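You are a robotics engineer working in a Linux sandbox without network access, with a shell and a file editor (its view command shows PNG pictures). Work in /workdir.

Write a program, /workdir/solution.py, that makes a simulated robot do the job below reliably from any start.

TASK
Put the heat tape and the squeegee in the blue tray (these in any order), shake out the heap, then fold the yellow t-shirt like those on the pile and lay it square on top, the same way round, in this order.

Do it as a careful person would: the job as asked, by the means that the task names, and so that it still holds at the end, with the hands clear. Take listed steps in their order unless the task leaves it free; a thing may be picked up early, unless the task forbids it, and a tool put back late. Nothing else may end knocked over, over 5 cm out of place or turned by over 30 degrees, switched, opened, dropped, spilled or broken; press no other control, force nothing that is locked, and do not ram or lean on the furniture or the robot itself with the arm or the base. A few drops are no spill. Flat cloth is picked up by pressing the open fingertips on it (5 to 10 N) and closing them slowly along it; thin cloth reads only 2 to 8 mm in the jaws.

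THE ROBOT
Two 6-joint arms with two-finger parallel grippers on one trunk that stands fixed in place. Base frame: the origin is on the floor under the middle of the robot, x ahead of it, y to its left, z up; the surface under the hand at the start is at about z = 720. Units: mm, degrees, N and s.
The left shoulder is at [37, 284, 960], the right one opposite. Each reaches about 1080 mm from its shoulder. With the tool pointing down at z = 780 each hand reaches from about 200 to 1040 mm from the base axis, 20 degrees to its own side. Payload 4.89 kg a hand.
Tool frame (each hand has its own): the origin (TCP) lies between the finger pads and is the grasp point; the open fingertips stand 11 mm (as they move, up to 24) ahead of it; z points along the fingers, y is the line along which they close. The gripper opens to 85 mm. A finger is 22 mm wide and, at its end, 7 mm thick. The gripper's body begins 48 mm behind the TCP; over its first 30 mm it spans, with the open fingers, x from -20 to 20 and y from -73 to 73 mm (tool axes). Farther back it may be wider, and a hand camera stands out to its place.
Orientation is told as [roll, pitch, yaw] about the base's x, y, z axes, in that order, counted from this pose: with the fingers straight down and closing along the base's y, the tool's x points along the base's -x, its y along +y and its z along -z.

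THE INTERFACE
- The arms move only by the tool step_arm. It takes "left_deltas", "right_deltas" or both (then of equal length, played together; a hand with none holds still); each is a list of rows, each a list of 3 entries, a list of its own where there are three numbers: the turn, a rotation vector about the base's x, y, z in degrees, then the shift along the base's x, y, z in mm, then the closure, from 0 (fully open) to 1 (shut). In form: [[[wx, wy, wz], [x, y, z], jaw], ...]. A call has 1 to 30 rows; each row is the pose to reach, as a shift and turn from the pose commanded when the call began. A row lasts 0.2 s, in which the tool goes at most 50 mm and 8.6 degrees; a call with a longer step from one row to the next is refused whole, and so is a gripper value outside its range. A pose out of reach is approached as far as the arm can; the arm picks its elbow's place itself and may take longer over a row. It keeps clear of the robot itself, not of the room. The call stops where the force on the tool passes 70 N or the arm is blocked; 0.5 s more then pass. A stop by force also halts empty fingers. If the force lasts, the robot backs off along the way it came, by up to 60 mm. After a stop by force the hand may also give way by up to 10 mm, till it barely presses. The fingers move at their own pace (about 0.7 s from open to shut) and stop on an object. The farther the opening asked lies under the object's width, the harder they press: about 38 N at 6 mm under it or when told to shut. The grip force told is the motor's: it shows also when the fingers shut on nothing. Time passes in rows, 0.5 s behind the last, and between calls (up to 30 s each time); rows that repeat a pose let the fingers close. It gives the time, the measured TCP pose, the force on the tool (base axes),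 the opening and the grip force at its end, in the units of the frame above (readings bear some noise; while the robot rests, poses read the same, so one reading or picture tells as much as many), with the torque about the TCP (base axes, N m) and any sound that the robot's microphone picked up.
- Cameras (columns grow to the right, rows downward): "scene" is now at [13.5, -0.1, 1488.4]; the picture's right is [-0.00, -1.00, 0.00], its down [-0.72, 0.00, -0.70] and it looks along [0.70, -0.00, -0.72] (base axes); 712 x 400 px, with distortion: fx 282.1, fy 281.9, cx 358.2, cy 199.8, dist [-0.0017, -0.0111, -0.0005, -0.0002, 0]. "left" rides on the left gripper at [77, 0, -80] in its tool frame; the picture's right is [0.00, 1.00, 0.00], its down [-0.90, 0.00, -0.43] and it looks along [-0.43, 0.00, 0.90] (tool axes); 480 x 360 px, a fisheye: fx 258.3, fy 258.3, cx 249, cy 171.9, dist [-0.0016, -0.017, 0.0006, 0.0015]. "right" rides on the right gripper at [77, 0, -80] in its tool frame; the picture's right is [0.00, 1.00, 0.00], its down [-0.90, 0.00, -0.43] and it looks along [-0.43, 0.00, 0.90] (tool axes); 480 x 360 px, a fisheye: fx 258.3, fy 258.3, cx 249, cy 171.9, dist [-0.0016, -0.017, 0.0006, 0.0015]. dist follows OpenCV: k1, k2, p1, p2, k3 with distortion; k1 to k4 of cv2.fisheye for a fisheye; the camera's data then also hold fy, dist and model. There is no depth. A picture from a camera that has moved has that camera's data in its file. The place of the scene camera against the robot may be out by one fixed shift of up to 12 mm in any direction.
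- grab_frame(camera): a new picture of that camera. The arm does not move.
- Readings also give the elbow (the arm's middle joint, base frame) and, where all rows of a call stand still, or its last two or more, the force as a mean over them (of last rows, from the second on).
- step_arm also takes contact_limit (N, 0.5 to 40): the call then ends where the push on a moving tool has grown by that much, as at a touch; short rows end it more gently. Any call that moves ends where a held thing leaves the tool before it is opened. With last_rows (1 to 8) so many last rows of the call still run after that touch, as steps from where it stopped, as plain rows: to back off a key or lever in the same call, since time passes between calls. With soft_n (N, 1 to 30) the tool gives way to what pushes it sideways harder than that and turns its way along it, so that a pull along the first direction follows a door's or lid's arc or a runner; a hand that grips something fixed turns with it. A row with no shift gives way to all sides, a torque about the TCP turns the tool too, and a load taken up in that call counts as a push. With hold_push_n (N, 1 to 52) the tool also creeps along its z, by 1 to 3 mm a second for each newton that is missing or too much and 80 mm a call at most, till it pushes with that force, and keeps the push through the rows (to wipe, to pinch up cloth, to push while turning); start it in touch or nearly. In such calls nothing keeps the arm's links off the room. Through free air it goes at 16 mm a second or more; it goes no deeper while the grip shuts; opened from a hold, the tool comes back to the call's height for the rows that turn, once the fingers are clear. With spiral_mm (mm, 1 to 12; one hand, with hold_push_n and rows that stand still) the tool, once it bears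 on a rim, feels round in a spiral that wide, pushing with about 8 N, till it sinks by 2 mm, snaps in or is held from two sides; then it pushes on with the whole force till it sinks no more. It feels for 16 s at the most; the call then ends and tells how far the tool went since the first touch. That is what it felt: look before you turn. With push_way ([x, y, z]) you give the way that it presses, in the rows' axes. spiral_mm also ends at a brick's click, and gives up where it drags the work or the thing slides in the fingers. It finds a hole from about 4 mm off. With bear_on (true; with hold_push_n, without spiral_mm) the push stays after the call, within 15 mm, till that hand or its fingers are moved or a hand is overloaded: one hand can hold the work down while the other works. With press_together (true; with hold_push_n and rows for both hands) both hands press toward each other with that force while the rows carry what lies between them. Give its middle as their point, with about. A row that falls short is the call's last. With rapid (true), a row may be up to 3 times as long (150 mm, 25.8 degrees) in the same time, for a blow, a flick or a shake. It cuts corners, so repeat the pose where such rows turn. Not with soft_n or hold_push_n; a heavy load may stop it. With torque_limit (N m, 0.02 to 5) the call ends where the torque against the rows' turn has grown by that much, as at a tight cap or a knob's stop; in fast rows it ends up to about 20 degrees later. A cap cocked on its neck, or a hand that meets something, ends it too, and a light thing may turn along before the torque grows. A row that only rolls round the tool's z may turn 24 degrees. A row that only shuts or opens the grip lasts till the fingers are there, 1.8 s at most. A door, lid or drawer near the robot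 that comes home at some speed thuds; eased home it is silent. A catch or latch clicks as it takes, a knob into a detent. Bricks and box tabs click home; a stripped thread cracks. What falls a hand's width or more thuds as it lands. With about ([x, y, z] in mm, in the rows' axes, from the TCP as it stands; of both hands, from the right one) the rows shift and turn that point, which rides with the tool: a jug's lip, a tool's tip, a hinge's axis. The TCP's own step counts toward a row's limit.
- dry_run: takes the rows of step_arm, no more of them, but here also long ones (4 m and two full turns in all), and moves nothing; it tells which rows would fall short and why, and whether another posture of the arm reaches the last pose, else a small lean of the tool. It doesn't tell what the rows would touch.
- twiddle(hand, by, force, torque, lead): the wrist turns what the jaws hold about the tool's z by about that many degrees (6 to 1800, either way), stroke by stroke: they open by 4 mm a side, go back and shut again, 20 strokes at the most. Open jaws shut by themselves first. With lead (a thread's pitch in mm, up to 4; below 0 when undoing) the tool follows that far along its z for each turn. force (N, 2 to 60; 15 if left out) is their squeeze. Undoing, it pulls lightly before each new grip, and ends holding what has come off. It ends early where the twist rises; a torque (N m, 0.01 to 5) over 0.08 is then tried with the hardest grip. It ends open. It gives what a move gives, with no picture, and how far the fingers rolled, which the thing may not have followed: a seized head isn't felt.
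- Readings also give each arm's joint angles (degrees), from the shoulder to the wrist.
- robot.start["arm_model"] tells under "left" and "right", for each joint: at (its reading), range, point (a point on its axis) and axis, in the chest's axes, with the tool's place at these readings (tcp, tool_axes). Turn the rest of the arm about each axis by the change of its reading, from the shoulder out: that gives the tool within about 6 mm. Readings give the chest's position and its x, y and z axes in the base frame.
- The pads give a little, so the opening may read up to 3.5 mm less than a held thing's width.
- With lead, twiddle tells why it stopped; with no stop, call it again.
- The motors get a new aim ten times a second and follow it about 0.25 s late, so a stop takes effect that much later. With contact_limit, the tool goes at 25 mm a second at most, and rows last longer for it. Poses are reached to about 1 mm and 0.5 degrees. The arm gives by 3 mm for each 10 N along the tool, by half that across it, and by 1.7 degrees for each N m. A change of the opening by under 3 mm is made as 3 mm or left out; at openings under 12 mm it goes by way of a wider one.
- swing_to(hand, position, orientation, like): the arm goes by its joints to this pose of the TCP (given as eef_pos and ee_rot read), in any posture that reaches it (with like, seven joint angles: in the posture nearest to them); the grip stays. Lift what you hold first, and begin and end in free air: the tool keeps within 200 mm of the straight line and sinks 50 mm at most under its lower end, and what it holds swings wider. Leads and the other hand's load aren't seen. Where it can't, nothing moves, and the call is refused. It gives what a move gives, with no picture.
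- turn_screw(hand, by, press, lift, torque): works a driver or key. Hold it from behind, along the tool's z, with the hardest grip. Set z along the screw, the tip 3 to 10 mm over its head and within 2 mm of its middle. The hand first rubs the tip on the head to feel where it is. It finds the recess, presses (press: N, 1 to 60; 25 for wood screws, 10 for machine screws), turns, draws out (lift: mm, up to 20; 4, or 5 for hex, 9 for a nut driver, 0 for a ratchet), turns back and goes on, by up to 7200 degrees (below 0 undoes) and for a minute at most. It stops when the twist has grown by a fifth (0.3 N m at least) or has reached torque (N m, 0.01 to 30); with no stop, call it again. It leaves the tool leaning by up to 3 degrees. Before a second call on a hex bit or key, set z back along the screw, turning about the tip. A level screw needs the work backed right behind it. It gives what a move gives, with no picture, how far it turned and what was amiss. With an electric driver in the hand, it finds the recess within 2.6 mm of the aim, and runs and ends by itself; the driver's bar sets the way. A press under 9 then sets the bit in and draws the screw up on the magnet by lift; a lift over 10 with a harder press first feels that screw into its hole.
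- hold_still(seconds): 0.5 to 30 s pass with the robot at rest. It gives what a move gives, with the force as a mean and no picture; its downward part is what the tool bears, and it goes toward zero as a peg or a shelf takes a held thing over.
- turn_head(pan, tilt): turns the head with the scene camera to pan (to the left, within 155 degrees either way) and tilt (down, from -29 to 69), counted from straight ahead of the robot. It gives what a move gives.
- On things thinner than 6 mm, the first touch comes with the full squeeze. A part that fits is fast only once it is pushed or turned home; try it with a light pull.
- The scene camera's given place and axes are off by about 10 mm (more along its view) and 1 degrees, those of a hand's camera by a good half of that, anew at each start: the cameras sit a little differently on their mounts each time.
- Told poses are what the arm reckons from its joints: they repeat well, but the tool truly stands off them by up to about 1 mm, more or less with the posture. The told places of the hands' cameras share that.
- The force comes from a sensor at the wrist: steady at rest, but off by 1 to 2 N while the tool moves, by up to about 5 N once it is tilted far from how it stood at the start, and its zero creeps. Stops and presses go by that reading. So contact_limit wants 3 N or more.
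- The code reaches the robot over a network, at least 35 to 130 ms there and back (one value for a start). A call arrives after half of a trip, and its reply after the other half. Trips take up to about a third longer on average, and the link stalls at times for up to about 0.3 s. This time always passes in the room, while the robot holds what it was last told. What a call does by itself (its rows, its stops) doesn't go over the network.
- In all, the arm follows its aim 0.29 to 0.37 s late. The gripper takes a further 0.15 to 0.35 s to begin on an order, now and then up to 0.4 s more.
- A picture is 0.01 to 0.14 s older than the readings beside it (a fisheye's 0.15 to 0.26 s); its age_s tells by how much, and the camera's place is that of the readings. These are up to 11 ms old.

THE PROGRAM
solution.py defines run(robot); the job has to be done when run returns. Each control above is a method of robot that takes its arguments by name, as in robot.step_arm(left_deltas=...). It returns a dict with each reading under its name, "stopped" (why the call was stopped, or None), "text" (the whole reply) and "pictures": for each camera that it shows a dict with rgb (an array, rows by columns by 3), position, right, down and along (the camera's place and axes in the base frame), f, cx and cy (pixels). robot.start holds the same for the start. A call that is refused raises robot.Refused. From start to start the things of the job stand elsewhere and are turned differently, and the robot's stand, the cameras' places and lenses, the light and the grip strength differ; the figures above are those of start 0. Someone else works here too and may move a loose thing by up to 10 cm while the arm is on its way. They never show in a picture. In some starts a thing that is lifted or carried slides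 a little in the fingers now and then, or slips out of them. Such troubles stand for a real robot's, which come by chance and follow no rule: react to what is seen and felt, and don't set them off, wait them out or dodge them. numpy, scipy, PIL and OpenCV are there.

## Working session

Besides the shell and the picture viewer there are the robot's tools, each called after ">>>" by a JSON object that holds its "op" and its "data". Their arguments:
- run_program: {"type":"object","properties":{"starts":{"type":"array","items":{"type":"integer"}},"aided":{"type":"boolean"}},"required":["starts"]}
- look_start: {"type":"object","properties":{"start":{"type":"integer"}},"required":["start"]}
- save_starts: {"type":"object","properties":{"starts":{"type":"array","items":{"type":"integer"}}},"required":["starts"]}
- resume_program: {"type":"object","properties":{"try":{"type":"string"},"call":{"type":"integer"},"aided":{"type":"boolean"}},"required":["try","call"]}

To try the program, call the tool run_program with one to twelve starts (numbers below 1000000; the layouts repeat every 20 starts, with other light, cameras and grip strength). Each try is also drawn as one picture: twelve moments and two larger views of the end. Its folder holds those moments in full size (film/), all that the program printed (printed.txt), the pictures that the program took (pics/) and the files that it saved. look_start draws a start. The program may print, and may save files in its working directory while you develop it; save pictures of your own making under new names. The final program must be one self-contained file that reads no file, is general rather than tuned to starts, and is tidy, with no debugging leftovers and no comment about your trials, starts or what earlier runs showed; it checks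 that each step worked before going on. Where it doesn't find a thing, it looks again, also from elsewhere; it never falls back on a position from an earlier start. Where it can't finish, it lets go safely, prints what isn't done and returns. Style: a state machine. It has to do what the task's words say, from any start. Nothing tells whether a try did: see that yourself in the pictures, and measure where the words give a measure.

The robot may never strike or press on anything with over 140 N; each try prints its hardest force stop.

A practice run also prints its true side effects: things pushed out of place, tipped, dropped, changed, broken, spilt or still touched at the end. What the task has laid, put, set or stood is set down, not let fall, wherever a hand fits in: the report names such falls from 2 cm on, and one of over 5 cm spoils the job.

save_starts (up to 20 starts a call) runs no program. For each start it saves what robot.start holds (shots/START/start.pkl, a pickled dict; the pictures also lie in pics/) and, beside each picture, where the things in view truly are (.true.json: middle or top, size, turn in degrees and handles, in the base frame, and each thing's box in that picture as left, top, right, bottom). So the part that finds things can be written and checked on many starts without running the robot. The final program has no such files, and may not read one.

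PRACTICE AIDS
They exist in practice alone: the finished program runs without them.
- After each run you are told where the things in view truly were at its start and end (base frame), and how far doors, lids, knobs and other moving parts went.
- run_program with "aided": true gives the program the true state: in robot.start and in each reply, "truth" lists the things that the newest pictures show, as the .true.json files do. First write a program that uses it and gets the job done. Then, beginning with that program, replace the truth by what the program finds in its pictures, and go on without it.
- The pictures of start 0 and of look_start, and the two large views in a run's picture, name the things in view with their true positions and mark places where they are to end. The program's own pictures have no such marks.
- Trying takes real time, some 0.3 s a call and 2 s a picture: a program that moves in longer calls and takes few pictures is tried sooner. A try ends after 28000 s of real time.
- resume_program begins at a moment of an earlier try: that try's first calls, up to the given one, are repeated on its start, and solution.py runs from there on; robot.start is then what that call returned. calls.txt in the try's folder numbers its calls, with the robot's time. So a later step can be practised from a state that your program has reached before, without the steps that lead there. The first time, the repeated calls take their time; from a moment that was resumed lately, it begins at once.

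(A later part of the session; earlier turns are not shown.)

>>> {"op": "run_program", "data": {"starts": [0,1,2,3,5,6,7,8,9,10,12,13], "aided": true}}

```text
start 0: the program ran to its end; ended at 532 s after 311 calls; force stops 0; side effects: none; picture: runs/014_start0/film.png
truly, at the start (base frame, mm): heat tape middle [756.0, -330.0, 739.0], turned -102.0 degrees; tee tray top [842.0, -410.0, 733.0], turned -102.0 degrees; squeegee middle [734.0, -438.0, 740.0], turned -102.0 degrees; yellow t-shirt middle [630.0, 46.0, 748.0], its own corners (two of the hem, then the upper outer ends) [[565.0, 59.0, 722.0], [601.0, -25.0, 722.0], [634.0, -50.0, 721.0], [579.0, 125.0, 721.0]], the middle of its top edge [731.0, 33.0, 722.0], 20% lying open; folded yellow t-shirt middle [570.0, -355.0, 760.0], turned -101.0 degrees; folded yellow t-shirt middle [568.0, -356.0, 739.0], turned -103.0 degrees; shirt board middle [666.0, -373.0, 724.0], turned -102.0 degrees; napkin middle [701.0, 403.0, 738.0], its own corners [[625.0, 484.0, 725.0], [630.0, 325.0, 724.0], [775.0, 314.0, 734.0], [774.0, 483.0, 725.0]], 36% lying open; white bin middle [702.0, 405.0, 740.0], turned -90.0 degrees; blue tray middle [842.0, -410.0, 744.0], turned -102.0 degrees
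truly, at the end (base frame, mm): heat tape middle [848.0, -377.0, 743.0], turned -102.0 degrees; tee tray top [842.0, -410.0, 733.0], turned -102.0 degrees; squeegee middle [835.0, -447.0, 744.0], turned -102.0 degrees; yellow t-shirt middle [625.0, 38.0, 727.0], its own corners (two of the hem, then the upper outer ends) [[837.0, 85.0, 730.0], [848.0, -103.0, 722.0], [556.0, -83.0, 721.0], [518.0, 93.0, 760.0]], the middle of its top edge [436.0, 63.0, 722.0], 70% lying open; napkin middle [701.0, 403.0, 738.0], its own corners [[625.0, 484.0, 725.0], [630.0, 325.0, 724.0], [775.0, 314.0, 734.0], [774.0, 483.0, 725.0]], 36% lying open; white bin middle [702.0, 405.0, 740.0], turned -90.0 degrees
Setback: the squeegee is not between the fingers.
Setback: something is in the way of the fingers at the squeegee.
Setback: the arms have no room for the next move.
<run_path>.Enough

start 1: the program ran to its end; ended at 379 s after 314 calls; force stops 0; side effects: none; picture: runs/014_start1/film.png
truly, at the start (base frame, mm): heat tape middle [777.0, -285.0, 739.0], turned -94.0 degrees; tee tray top [873.0, -351.0, 733.0], turned -94.0 degrees; squeegee middle [770.0, -395.0, 740.0], turned -94.0 degrees; yellow t-shirt middle [635.0, 52.0, 748.0], its own corners (two of the hem, then the upper outer ends) [[596.0, 105.0, 722.0], [565.0, 18.0, 722.0], [573.0, -22.0, 721.0], [650.0, 144.0, 721.0]], the middle of its top edge [701.0, -25.0, 722.0], 20% lying open; folded yellow t-shirt middle [596.0, -337.0, 760.0], turned -92.0 degrees; folded yellow t-shirt middle [595.0, -336.0, 739.0], turned -95.0 degrees; shirt board middle [694.0, -340.0, 724.0], turned -94.0 degrees; napkin middle [701.0, 403.0, 738.0], its own corners [[625.0, 484.0, 725.0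], [630.0, 325.0, 724.0], [775.0, 314.0, 734.0], [774.0, 483.0, 725.0]], 36% lying open; white bin middle [702.0, 405.0, 740.0], turned -90.0 degrees; blue tray middle [873.0, -351.0, 744.0], turned -94.0 degrees
truly, at the end (base frame, mm): heat tape middle [874.0, -319.0, 743.0], turned -94.0 degrees; tee tray top [873.0, -351.0, 733.0], turned -94.0 degrees; squeegee middle [739.0, -312.0, 740.0], turned -94.0 degrees; yellow t-shirt middle [635.0, 52.0, 748.0], its own corners (two of the hem, then the upper outer ends) [[596.0, 105.0, 722.0], [565.0, 18.0, 722.0], [573.0, -22.0, 721.0], [650.0, 144.0, 721.0]], the middle of its top edge [701.0, -25.0, 722.0], 20% lying open; folded yellow t-shirt middle [597.0, -337.0, 760.0], turned -92.0 degrees; folded yellow t-shirt middle [595.0, -336.0, 739.0], turned -95.0 degrees; napkin middle [701.0, 403.0, 738.0], its own corners [[625.0, 484.0, 725.0], [630.0, 325.0, 724.0], [775.0, 314.0, 734.0], [774.0, 483.0, 725.0]], 36% lying open; white bin middle [702.0, 405.0, 740.0], turned -90.0 degrees; shirt board middle [694.0, -340.0, 724.0], turned -94.0 degrees
Setback: the squeegee is not between the fingers.
Setback: something is in the way of the fingers at the squeegee.
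Setback: something is in the way of the fingers at the squeegee.
Setback: something is in the way of the fingers at the squeegee.
Setback: something is in the way of the fingers at the squeegee.
Setback: something is in the way of the fingers at the squeegee.
Setback: something is in the way of the fingers at the squeegee.
Setback: something is in the way of the fingers at the squeegee.
Not done: stowing the heat tape and the squeegee; folding the t-shirt and laying it on the pile.

start 2: the program ran to its end; ended at 604 s after 338 calls; force stops 0; side effects: none; picture: runs/014_start2/film.png
truly, at the start (base frame, mm): heat tape middle [747.0, -279.0, 739.0], turned -90.0 degrees; tee tray top [847.0, -340.0, 733.0], turned -90.0 degrees; squeegee middle [747.0, -389.0, 740.0], turned -90.0 degrees; yellow t-shirt middle [641.0, 54.0, 748.0], its own corners (two of the hem, then the upper outer ends) [[642.0, 119.0, 722.0], [566.0, 68.0, 722.0], [548.0, 32.0, 721.0], [709.0, 118.0, 721.0]], the middle of its top edge [647.0, -48.0, 722.0], 20% lying open; folded yellow t-shirt middle [570.0, -341.0, 760.0], turned -89.0 degrees; folded yellow t-shirt middle [568.0, -338.0, 739.0], turned -92.0 degrees; shirt board middle [667.0, -339.0, 724.0], turned -90.0 degrees; napkin middle [702.0, 403.0, 738.0], its own corners [[626.0, 484.0, 725.0], [630.0, 325.0, 724.0], [775.0, 313.0, 734.0], [775.0, 483.0, 725.0]], 36% lying open; white bin middle [702.0, 405.0, 740.0], turned -90.0 degrees; blue tray middle [847.0, -340.0, 744.0], turned -90.0 degrees
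truly, at the end (base frame, mm): heat tape middle [846.0, -306.0, 743.0], turned -90.0 degrees; tee tray top [847.0, -340.0, 733.0], turned -90.0 degrees; squeegee middle [846.0, -378.0, 744.0], turned -90.0 degrees; yellow t-shirt middle [549.0, -340.0, 783.0], its own corners (two of the hem, then the upper outer ends) [[661.0, -297.0, 777.0], [662.0, -412.0, 780.0], [545.0, -293.0, 780.0], [546.0, -307.0, 790.0]], the middle of its top edge [663.0, -330.0, 775.0], 28% lying open; folded yellow t-shirt middle [570.0, -341.0, 760.0], turned -89.0 degrees; folded yellow t-shirt middle [568.0, -338.0, 739.0], turned -92.0 degrees; napkin middle [702.0, 403.0, 738.0], its own corners [[626.0, 484.0, 725.0], [630.0, 325.0, 724.0], [775.0, 313.0, 734.0], [775.0, 483.0, 725.0]], 36% lying open; shirt board middle [667.0, -339.0, 724.0], turned -90.0 degrees; white bin middle [702.0, 405.0, 740.0], turned -90.0 degrees
Done.

start 3: the program ran to its end; ended at 477 s after 280 calls; force stops 0; side effects: none; picture: runs/014_start3/film.png
truly, at the start (base frame, mm): heat tape middle [745.0, -290.0, 739.0], turned -90.0 degrees; tee tray top [845.0, -349.0, 733.0], turned -90.0 degrees; squeegee middle [745.0, -400.0, 740.0], turned -90.0 degrees; yellow t-shirt middle [648.0, 50.0, 748.0], its own corners (two of the hem, then the upper outer ends) [[690.0, 100.0, 722.0], [599.0, 110.0, 722.0], [562.0, 94.0, 721.0], [741.0, 57.0, 721.0]], the middle of its top edge [587.0, -31.0, 722.0], 21% lying open; folded yellow t-shirt middle [568.0, -353.0, 760.0], turned -89.0 degrees; folded yellow t-shirt middle [566.0, -350.0, 739.0], turned -91.0 degrees; shirt board middle [665.0, -350.0, 724.0], turned -90.0 degrees; napkin middle [701.0, 403.0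, 738.0], its own corners [[625.0, 484.0, 725.0], [630.0, 325.0, 724.0], [775.0, 314.0, 734.0], [774.0, 483.0, 725.0]], 36% lying open; white bin middle [702.0, 405.0, 740.0], turned -90.0 degrees; blue tray middle [845.0, -349.0, 744.0], turned -90.0 degrees
truly, at the end (base frame, mm): heat tape middle [844.0, -317.0, 743.0], turned -90.0 degrees; tee tray top [845.0, -349.0, 733.0], turned -90.0 degrees; squeegee middle [847.0, -387.0, 744.0], turned -90.0 degrees; yellow t-shirt middle [540.0, 65.0, 726.0], its own corners (two of the hem, then the upper outer ends) [[617.0, 109.0, 730.0], [423.0, 308.0, 725.0], [734.0, 199.0, 726.0], [443.0, -199.0, 733.0]], the middle of its top edge [654.0, -54.0, 722.0], 63% lying open; napkin middle [701.0, 403.0, 738.0], its own corners [[625.0, 484.0, 725.0], [630.0, 325.0, 724.0], [775.0, 314.0, 734.0], [774.0, 483.0, 725.0]], 36% lying open; white bin middle [702.0, 405.0, 740.0], turned -90.0 degrees
Setback: the arms have no room for the next move.
<run_path>.Enough

start 5: the program ran to its end; ended at 601 s after 325 calls; force stops 0; side effects: none; picture: runs/014_start5/film.png
truly, at the start (base frame, mm): heat tape middle [747.0, -296.0, 739.0], turned -93.0 degrees; tee tray top [843.0, -361.0, 733.0], turned -93.0 degrees; squeegee middle [740.0, -405.0, 740.0], turned -93.0 degrees; yellow t-shirt middle [642.0, 32.0, 748.0], its own corners (two of the hem, then the upper outer ends) [[660.0, -31.0, 722.0], [718.0, 39.0, 722.0], [726.0, 79.0, 721.0], [595.0, -49.0, 721.0]], the middle of its top edge [607.0, 128.0, 722.0], 20% lying open; napkin middle [702.0, 403.0, 738.0], its own corners [[626.0, 484.0, 725.0], [630.0, 325.0, 724.0], [775.0, 313.0, 734.0], [775.0, 483.0, 725.0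]], 36% lying open; folded yellow t-shirt middle [566.0, -348.0, 760.0], turned -92.0 degrees; white bin middle [702.0, 405.0, 740.0], turned -90.0 degrees; folded yellow t-shirt middle [564.0, -347.0, 739.0], turned -95.0 degrees; shirt board middle [663.0, -351.0, 724.0], turned -93.0 degrees; blue tray middle [843.0, -361.0, 744.0], turned -93.0 degrees
truly, at the end (base frame, mm): heat tape middle [843.0, -328.0, 743.0], turned -93.0 degrees; tee tray top [843.0, -361.0, 733.0], turned -93.0 degrees; squeegee middle [841.0, -399.0, 744.0], turned -93.0 degrees; yellow t-shirt middle [548.0, -351.0, 785.0], its own corners (two of the hem, then the upper outer ends) [[662.0, -304.0, 781.0], [647.0, -409.0, 776.0], [557.0, -372.0, 777.0], [555.0, -400.0, 795.0]], the middle of its top edge [661.0, -337.0, 776.0], 27% lying open; folded yellow t-shirt middle [566.0, -348.0, 760.0], turned -92.0 degrees; folded yellow t-shirt middle [564.0, -347.0, 739.0], turned -95.0 degrees; shirt board middle [663.0, -351.0, 724.0], turned -93.0 degrees; napkin middle [702.0, 403.0, 738.0], its own corners [[626.0, 484.0, 725.0], [630.0, 325.0, 724.0], [775.0, 313.0, 734.0], [775.0, 483.0, 725.0]], 36% lying open; white bin middle [702.0, 405.0, 740.0], turned -90.0 degrees
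Setback: the arms have no room for the next move.
Setback: the arms were stopped: stopped in row 13 (right hand): the held thing left the tool; the commanded pose is now the measured one.
Done.

start 6: the program ran to its end; ended at 468 s after 272 calls; force stops 0; side effects: none; picture: runs/014_start6/film.png
truly, at the start (base frame, mm): heat tape middle [766.0, -332.0, 739.0], turned -97.0 degrees; tee tray top [858.0, -403.0, 733.0], turned -97.0 degrees; squeegee middle [752.0, -441.0, 740.0], turned -97.0 degrees; yellow t-shirt middle [647.0, 35.0, 748.0], its own corners (two of the hem, then the upper outer ends) [[696.0, -8.0, 722.0], [708.0, 83.0, 722.0], [692.0, 120.0, 721.0], [652.0, -58.0, 721.0]], the middle of its top edge [566.0, 97.0, 722.0], 20% lying open; folded yellow t-shirt middle [582.0, -372.0, 760.0], turned -96.0 degrees; shirt board middle [679.0, -381.0, 724.0], turned -97.0 degrees; napkin middle [701.0, 403.0, 738.0], its own corners [[625.0, 484.0, 725.0], [630.0, 325.0, 724.0], [775.0, 314.0, 734.0], [774.0, 483.0, 725.0]], 36% lying open; folded yellow t-shirt middle [581.0, -374.0, 739.0], turned -98.0 degrees; white bin middle [702.0, 405.0, 740.0], turned -90.0 degrees; blue tray middle [858.0, -403.0, 744.0], turned -97.0 degrees
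truly, at the end (base frame, mm): heat tape middle [860.0, -371.0, 743.0], turned -97.0 degrees; tee tray top [858.0, -403.0, 733.0], turned -97.0 degrees; squeegee middle [853.0, -441.0, 744.0], turned -97.0 degrees; yellow t-shirt middle [639.0, 24.0, 724.0], its own corners (two of the hem, then the upper outer ends) [[868.0, 141.0, 722.0], [842.0, -143.0, 732.0], [563.0, -29.0, 733.0], [592.0, 130.0, 734.0]], the middle of its top edge [446.0, 42.0, 722.0], 82% lying open; napkin middle [701.0, 403.0, 738.0], its own corners [[625.0, 484.0, 725.0], [630.0, 325.0, 724.0], [775.0, 314.0, 734.0], [774.0, 483.0, 725.0]], 36% lying open; white bin middle [702.0, 405.0, 740.0], turned -90.0 degrees
Setback: the arms have no room for the next move.
<run_path>.Enough

start 7: the program ran to its end; ended at 468 s after 252 calls; force stops 0; side effects: none; picture: runs/014_start7/film.png
truly, at the start (base frame, mm): heat tape middle [786.0, -288.0, 739.0], turned -90.0 degrees; tee tray top [886.0, -348.0, 733.0], turned -90.0 degrees; squeegee middle [786.0, -398.0, 740.0], turned -90.0 degrees; yellow t-shirt middle [647.0, 35.0, 748.0], its own corners (two of the hem, then the upper outer ends) [[696.0, -10.0, 722.0], [708.0, 81.0, 722.0], [693.0, 119.0, 721.0], [650.0, -59.0, 721.0]], the middle of its top edge [567.0, 98.0, 722.0], 20% lying open; folded yellow t-shirt middle [609.0, -351.0, 760.0], turned -89.0 degrees; folded yellow t-shirt middle [608.0, -348.0, 739.0], turned -91.0 degrees; shirt board middle [706.0, -348.0, 724.0], turned -90.0 degrees; napkin middle [702.0, 403.0, 738.0], its own corners [[626.0, 484.0, 725.0], [630.0, 325.0, 724.0], [775.0, 313.0, 734.0], [775.0, 483.0, 725.0]], 36% lying open; blue tray middle [886.0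, -348.0, 744.0], turned -90.0 degrees; white bin middle [702.0, 405.0, 740.0], turned -90.0 degrees
truly, at the end (base frame, mm): heat tape middle [886.0, -314.0, 743.0], turned -90.0 degrees; tee tray top [886.0, -348.0, 733.0], turned -90.0 degrees; squeegee middle [887.0, -386.0, 744.0], turned -90.0 degrees; yellow t-shirt middle [517.0, 32.0, 727.0], its own corners (two of the hem, then the upper outer ends) [[624.0, 33.0, 742.0], [478.0, -155.0, 728.0], [688.0, -98.0, 722.0], [463.0, 270.0, 738.0]], the middle of its top edge [618.0, 149.0, 722.0], 56% lying open; napkin middle [702.0, 403.0, 738.0], its own corners [[626.0, 484.0, 725.0], [630.0, 325.0, 724.0], [775.0, 313.0, 734.0], [775.0, 483.0, 725.0]], 36% lying open; white bin middle [702.0, 405.0, 740.0], turned -90.0 degrees
Setback: the arms have no room for the next move.
<run_path>.Enough

start 8: the program ran to its end; ended at 453 s after 252 calls; force stops 0; side effects: none; picture: runs/014_start8/film.png
truly, at the start (base frame, mm): heat tape middle [774.0, -336.0, 739.0], turned -96.0 degrees; tee tray top [867.0, -406.0, 733.0], turned -96.0 degrees; squeegee middle [762.0, -445.0, 740.0], turned -96.0 degrees; yellow t-shirt middle [648.0, 36.0, 748.0], its own corners (two of the hem, then the upper outer ends) [[704.0, 1.0, 722.0], [700.0, 93.0, 722.0], [679.0, 127.0, 721.0], [668.0, -55.0, 721.0]], the middle of its top edge [559.0, 84.0, 722.0], 21% lying open; folded yellow t-shirt middle [591.0, -379.0, 760.0], turned -95.0 degrees; folded yellow t-shirt middle [589.0, -381.0, 739.0], turned -98.0 degrees; shirt board middle [688.0, -387.0, 724.0], turned -96.0 degrees; blue tray middle [867.0, -406.0, 744.0], turned -96.0 degrees
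truly, at the end (base frame, mm): heat tape middle [872.0, -373.0, 743.0], turned -96.0 degrees; tee tray top [867.0, -406.0, 733.0], turned -96.0 degrees; squeegee middle [863.0, -443.0, 744.0], turned -96.0 degrees; yellow t-shirt middle [517.0, 58.0, 727.0], its own corners (two of the hem, then the upper outer ends) [[631.0, 121.0, 726.0], [449.0, 305.0, 747.0], [704.0, 130.0, 721.0], [472.0, -176.0, 722.0]], the middle of its top edge [591.0, -92.0, 722.0], 55% lying open; napkin middle [702.0, 403.0, 738.0], its own corners [[626.0, 484.0, 725.0], [630.0, 325.0, 724.0], [775.0, 313.0, 734.0], [775.0, 483.0, 725.0]], 36% lying open; white bin middle [702.0, 405.0, 740.0], turned -90.0 degrees
Setback: the arms were stopped: stopped in row 4 (left hand): the held thing left the tool; the commanded pose is now the measured one.
<run_path>.Enough

start 9: the program ran to its end; ended at 473 s after 233 calls; force stops 0; side effects: none; picture: runs/014_start9/film.png
truly, at the start (base frame, mm): heat tape middle [770.0, -327.0, 739.0], turned -108.0 degrees; tee tray top [847.0, -415.0, 733.0], turned -108.0 degrees; squeegee middle [737.0, -432.0, 740.0], turned -108.0 degrees; yellow t-shirt middle [629.0, 46.0, 748.0], its own corners (two of the hem, then the upper outer ends) [[564.0, 53.0, 722.0], [607.0, -28.0, 722.0], [641.0, -50.0, 721.0], [573.0, 119.0, 721.0]], the middle of its top edge [731.0, 40.0, 722.0], 20% lying open; folded yellow t-shirt middle [582.0, -334.0, 760.0], turned -106.0 degrees; folded yellow t-shirt middle [581.0, -330.0, 739.0], turned -109.0 degrees; shirt board middle [676.0, -360.0, 724.0], turned -108.0 degrees; napkin middle [701.0, 403.0, 738.0], its own corners [[625.0, 484.0, 725.0], [630.0, 325.0, 724.0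], [775.0, 314.0, 734.0], [774.0, 483.0, 725.0]], 36% lying open; white bin middle [702.0, 405.0, 740.0], turned -90.0 degrees; blue tray middle [847.0, -415.0, 744.0], turned -108.0 degrees
truly, at the end (base frame, mm): heat tape middle [857.0, -382.0, 743.0], turned -108.0 degrees; tee tray top [847.0, -415.0, 733.0], turned -108.0 degrees; squeegee middle [836.0, -452.0, 744.0], turned -107.0 degrees; yellow t-shirt middle [484.0, 168.0, 730.0], its own corners (two of the hem, then the upper outer ends) [[487.0, 392.0, 722.0], [675.0, 137.0, 725.0], [455.0, -104.0, 730.0], [454.0, 386.0, 730.0]], the middle of its top edge [514.0, 136.0, 734.0], 50% lying open; napkin middle [701.0, 403.0, 738.0], its own corners [[625.0, 484.0, 725.0], [630.0, 325.0, 724.0], [775.0, 314.0, 734.0], [774.0, 483.0, 725.0]], 36% lying open; white bin middle [702.0, 405.0, 740.0], turned -90.0 degrees
Setback: the arms were stopped: stopped in row 14 (right hand): the held thing left the tool; the commanded pose is now the measured one.
Setback: the left hand holds no cloth.
<run_path>.Enough

start 10: the program ran to its end; ended at 616 s after 327 calls; force stops 0; side effects: none; picture: runs/014_start10/film.png
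truly, at the start (base frame, mm): heat tape middle [773.0, -282.0, 739.0], turned -94.0 degrees; tee tray top [869.0, -348.0, 733.0], turned -94.0 degrees; squeegee middle [766.0, -391.0, 740.0], turned -94.0 degrees; yellow t-shirt middle [632.0, 36.0, 748.0], its own corners (two of the hem, then the upper outer ends) [[587.0, -12.0, 722.0], [678.0, -26.0, 722.0], [715.0, -12.0, 721.0], [539.0, 34.0, 721.0]], the middle of its top edge [696.0, 115.0, 722.0], 20% lying open; folded yellow t-shirt middle [592.0, -333.0, 760.0], turned -93.0 degrees; folded yellow t-shirt middle [591.0, -332.0, 739.0], turned -95.0 degrees; napkin middle [702.0, 403.0, 738.0], its own corners [[626.0, 484.0, 725.0], [630.0, 325.0, 724.0], [775.0, 313.0, 734.0], [775.0, 483.0, 725.0]], 36% lying open; white bin middle [702.0, 405.0, 740.0], turned -90.0 degrees; shirt board middle [689.0, -336.0, 724.0], turned -94.0 degrees; blue tray middle [869.0, -348.0, 744.0], turned -94.0 degrees
truly, at the end (base frame, mm): heat tape middle [870.0, -315.0, 743.0], turned -94.0 degrees; tee tray top [869.0, -348.0, 733.0], turned -94.0 degrees; squeegee middle [867.0, -386.0, 744.0], turned -94.0 degrees; yellow t-shirt middle [578.0, -330.0, 783.0], its own corners (two of the hem, then the upper outer ends) [[675.0, -302.0, 777.0], [668.0, -369.0, 775.0], [582.0, -378.0, 780.0], [596.0, -270.0, 779.0]], the middle of its top edge [699.0, -335.0, 772.0], 28% lying open; folded yellow t-shirt middle [592.0, -333.0, 760.0], turned -93.0 degrees; folded yellow t-shirt middle [591.0, -332.0, 739.0], turned -95.0 degrees; napkin middle [702.0, 403.0, 738.0], its own corners [[626.0, 484.0, 725.0], [630.0, 325.0, 724.0], [775.0, 313.0, 734.0], [775.0, 483.0, 725.0]], 36% lying open; white bin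 middle [702.0, 405.0, 740.0], turned -90.0 degrees; shirt board middle [689.0, -336.0, 724.0], turned -94.0 degrees
Setback: the right hand holds no cloth.
Done.

start 12: the program ran to its end; ended at 507 s after 308 calls; force stops 0; side effects: none; picture: runs/014_start12/film.png
truly, at the start (base frame, mm): heat tape middle [767.0, -351.0, 739.0], turned -105.0 degrees; tee tray top [848.0, -434.0, 733.0], turned -105.0 degrees; squeegee middle [738.0, -457.0, 740.0], turned -105.0 degrees; yellow t-shirt middle [641.0, -18.0, 748.0], its own corners (two of the hem, then the upper outer ends) [[651.0, -82.0, 722.0], [718.0, -19.0, 722.0], [729.0, 20.0, 721.0], [585.0, -93.0, 721.0]], the middle of its top edge [617.0, 81.0, 722.0], 20% lying open; folded yellow t-shirt middle [579.0, -366.0, 760.0], turned -104.0 degrees; folded yellow t-shirt middle [577.0, -365.0, 739.0], turned -106.0 degrees; shirt board middle [674.0, -388.0, 724.0], turned -105.0 degrees; napkin middle [701.0, 353.0, 738.0], its own corners [[625.0, 434.0, 725.0], [630.0, 275.0, 724.0], [775.0, 264.0, 734.0], [774.0, 433.0, 725.0]], 36% lying open; white bin middle [702.0, 355.0, 740.0], turned -90.0 degrees; blue tray middle [848.0, -434.0, 744.0], turned -105.0 degrees
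truly, at the end (base frame, mm): heat tape middle [855.0, -402.0, 743.0], turned -105.0 degrees; tee tray top [848.0, -434.0, 733.0], turned -105.0 degrees; squeegee middle [839.0, -471.0, 744.0], turned -104.0 degrees; yellow t-shirt middle [629.0, 38.0, 727.0], its own corners (two of the hem, then the upper outer ends) [[837.0, 68.0, 732.0], [842.0, -122.0, 729.0], [536.0, -152.0, 738.0], [527.0, 120.0, 729.0]], the middle of its top edge [453.0, 49.0, 722.0], 71% lying open; napkin middle [701.0, 353.0, 738.0], its own corners [[625.0, 434.0, 725.0], [630.0, 275.0, 724.0], [775.0, 264.0, 734.0], [774.0, 433.0, 725.0]], 36% lying open; white bin middle [702.0, 355.0, 740.0], turned -90.0 degrees
Setback: the arms have no room for the next move.
Setback: the arms have no room for the next move.
<run_path>.Enough

start 13: the program ran to its end; ended at 486 s after 245 calls; force stops 0; side effects: none; picture: runs/014_start13/film.png
truly, at the start (base frame, mm): heat tape middle [765.0, -287.0, 739.0], turned -84.0 degrees; tee tray top [871.0, -337.0, 733.0], turned -84.0 degrees; squeegee middle [776.0, -397.0, 740.0], turned -84.0 degrees; yellow t-shirt middle [641.0, 54.0, 748.0], its own corners (two of the hem, then the upper outer ends) [[639.0, 119.0, 722.0], [565.0, 65.0, 722.0], [548.0, 28.0, 721.0], [706.0, 120.0, 721.0]], the middle of its top edge [651.0, -48.0, 722.0], 20% lying open; folded yellow t-shirt middle [595.0, -368.0, 760.0], turned -83.0 degrees; folded yellow t-shirt middle [595.0, -360.0, 739.0], turned -86.0 degrees; shirt board middle [692.0, -355.0, 724.0], turned -84.0 degrees; napkin middle [702.0, 403.0, 738.0], its own corners [[626.0, 484.0, 725.0], [630.0, 325.0, 724.0], [775.0, 313.0, 734.0], [775.0, 483.0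, 725.0]], 36% lying open; blue tray middle [871.0, -337.0, 744.0], turned -84.0 degrees; white bin middle [702.0, 405.0, 740.0], turned -90.0 degrees
truly, at the end (base frame, mm): heat tape middle [866.0, -304.0, 743.0], turned -84.0 degrees; tee tray top [871.0, -337.0, 733.0], turned -84.0 degrees; squeegee middle [875.0, -375.0, 744.0], turned -84.0 degrees; yellow t-shirt middle [504.0, 103.0, 726.0], its own corners (two of the hem, then the upper outer ends) [[452.0, 323.0, 722.0], [618.0, 122.0, 726.0], [445.0, -161.0, 738.0], [678.0, 235.0, 721.0]], the middle of its top edge [603.0, -11.0, 722.0], 57% lying open; napkin middle [702.0, 403.0, 738.0], its own corners [[626.0, 484.0, 725.0], [630.0, 325.0, 724.0], [775.0, 313.0, 734.0], [775.0, 483.0, 725.0]], 36% lying open; white bin middle [702.0, 405.0, 740.0], turned -90.0 degrees
Setback: the arms have no room for the next move.
<run_path>.Enough
```

```bash
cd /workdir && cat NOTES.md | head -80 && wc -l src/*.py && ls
```

```text
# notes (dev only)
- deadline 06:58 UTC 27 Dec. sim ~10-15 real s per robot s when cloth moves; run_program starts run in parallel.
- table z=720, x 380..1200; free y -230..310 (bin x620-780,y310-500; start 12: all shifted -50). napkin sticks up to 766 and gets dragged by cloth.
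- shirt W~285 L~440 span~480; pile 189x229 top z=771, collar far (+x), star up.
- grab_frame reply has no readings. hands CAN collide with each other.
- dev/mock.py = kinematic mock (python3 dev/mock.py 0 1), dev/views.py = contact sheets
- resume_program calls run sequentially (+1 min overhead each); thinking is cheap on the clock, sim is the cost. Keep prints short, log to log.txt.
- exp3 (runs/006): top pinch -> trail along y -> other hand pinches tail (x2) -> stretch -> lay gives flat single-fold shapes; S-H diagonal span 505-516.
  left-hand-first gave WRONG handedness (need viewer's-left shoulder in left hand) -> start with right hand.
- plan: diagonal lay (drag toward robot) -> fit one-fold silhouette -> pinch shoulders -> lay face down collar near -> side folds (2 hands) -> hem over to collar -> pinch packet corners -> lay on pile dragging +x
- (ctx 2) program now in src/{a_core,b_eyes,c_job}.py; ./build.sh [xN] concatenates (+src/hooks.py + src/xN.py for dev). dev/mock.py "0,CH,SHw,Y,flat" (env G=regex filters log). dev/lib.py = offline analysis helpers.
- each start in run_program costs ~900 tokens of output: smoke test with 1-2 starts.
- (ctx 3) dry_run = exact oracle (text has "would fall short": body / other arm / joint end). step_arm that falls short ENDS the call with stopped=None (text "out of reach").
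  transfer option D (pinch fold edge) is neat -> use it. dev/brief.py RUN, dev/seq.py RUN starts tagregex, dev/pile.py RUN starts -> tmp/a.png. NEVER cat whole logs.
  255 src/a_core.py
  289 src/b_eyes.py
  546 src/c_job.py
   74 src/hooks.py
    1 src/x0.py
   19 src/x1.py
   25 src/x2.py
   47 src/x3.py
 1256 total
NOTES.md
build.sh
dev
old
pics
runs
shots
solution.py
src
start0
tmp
```

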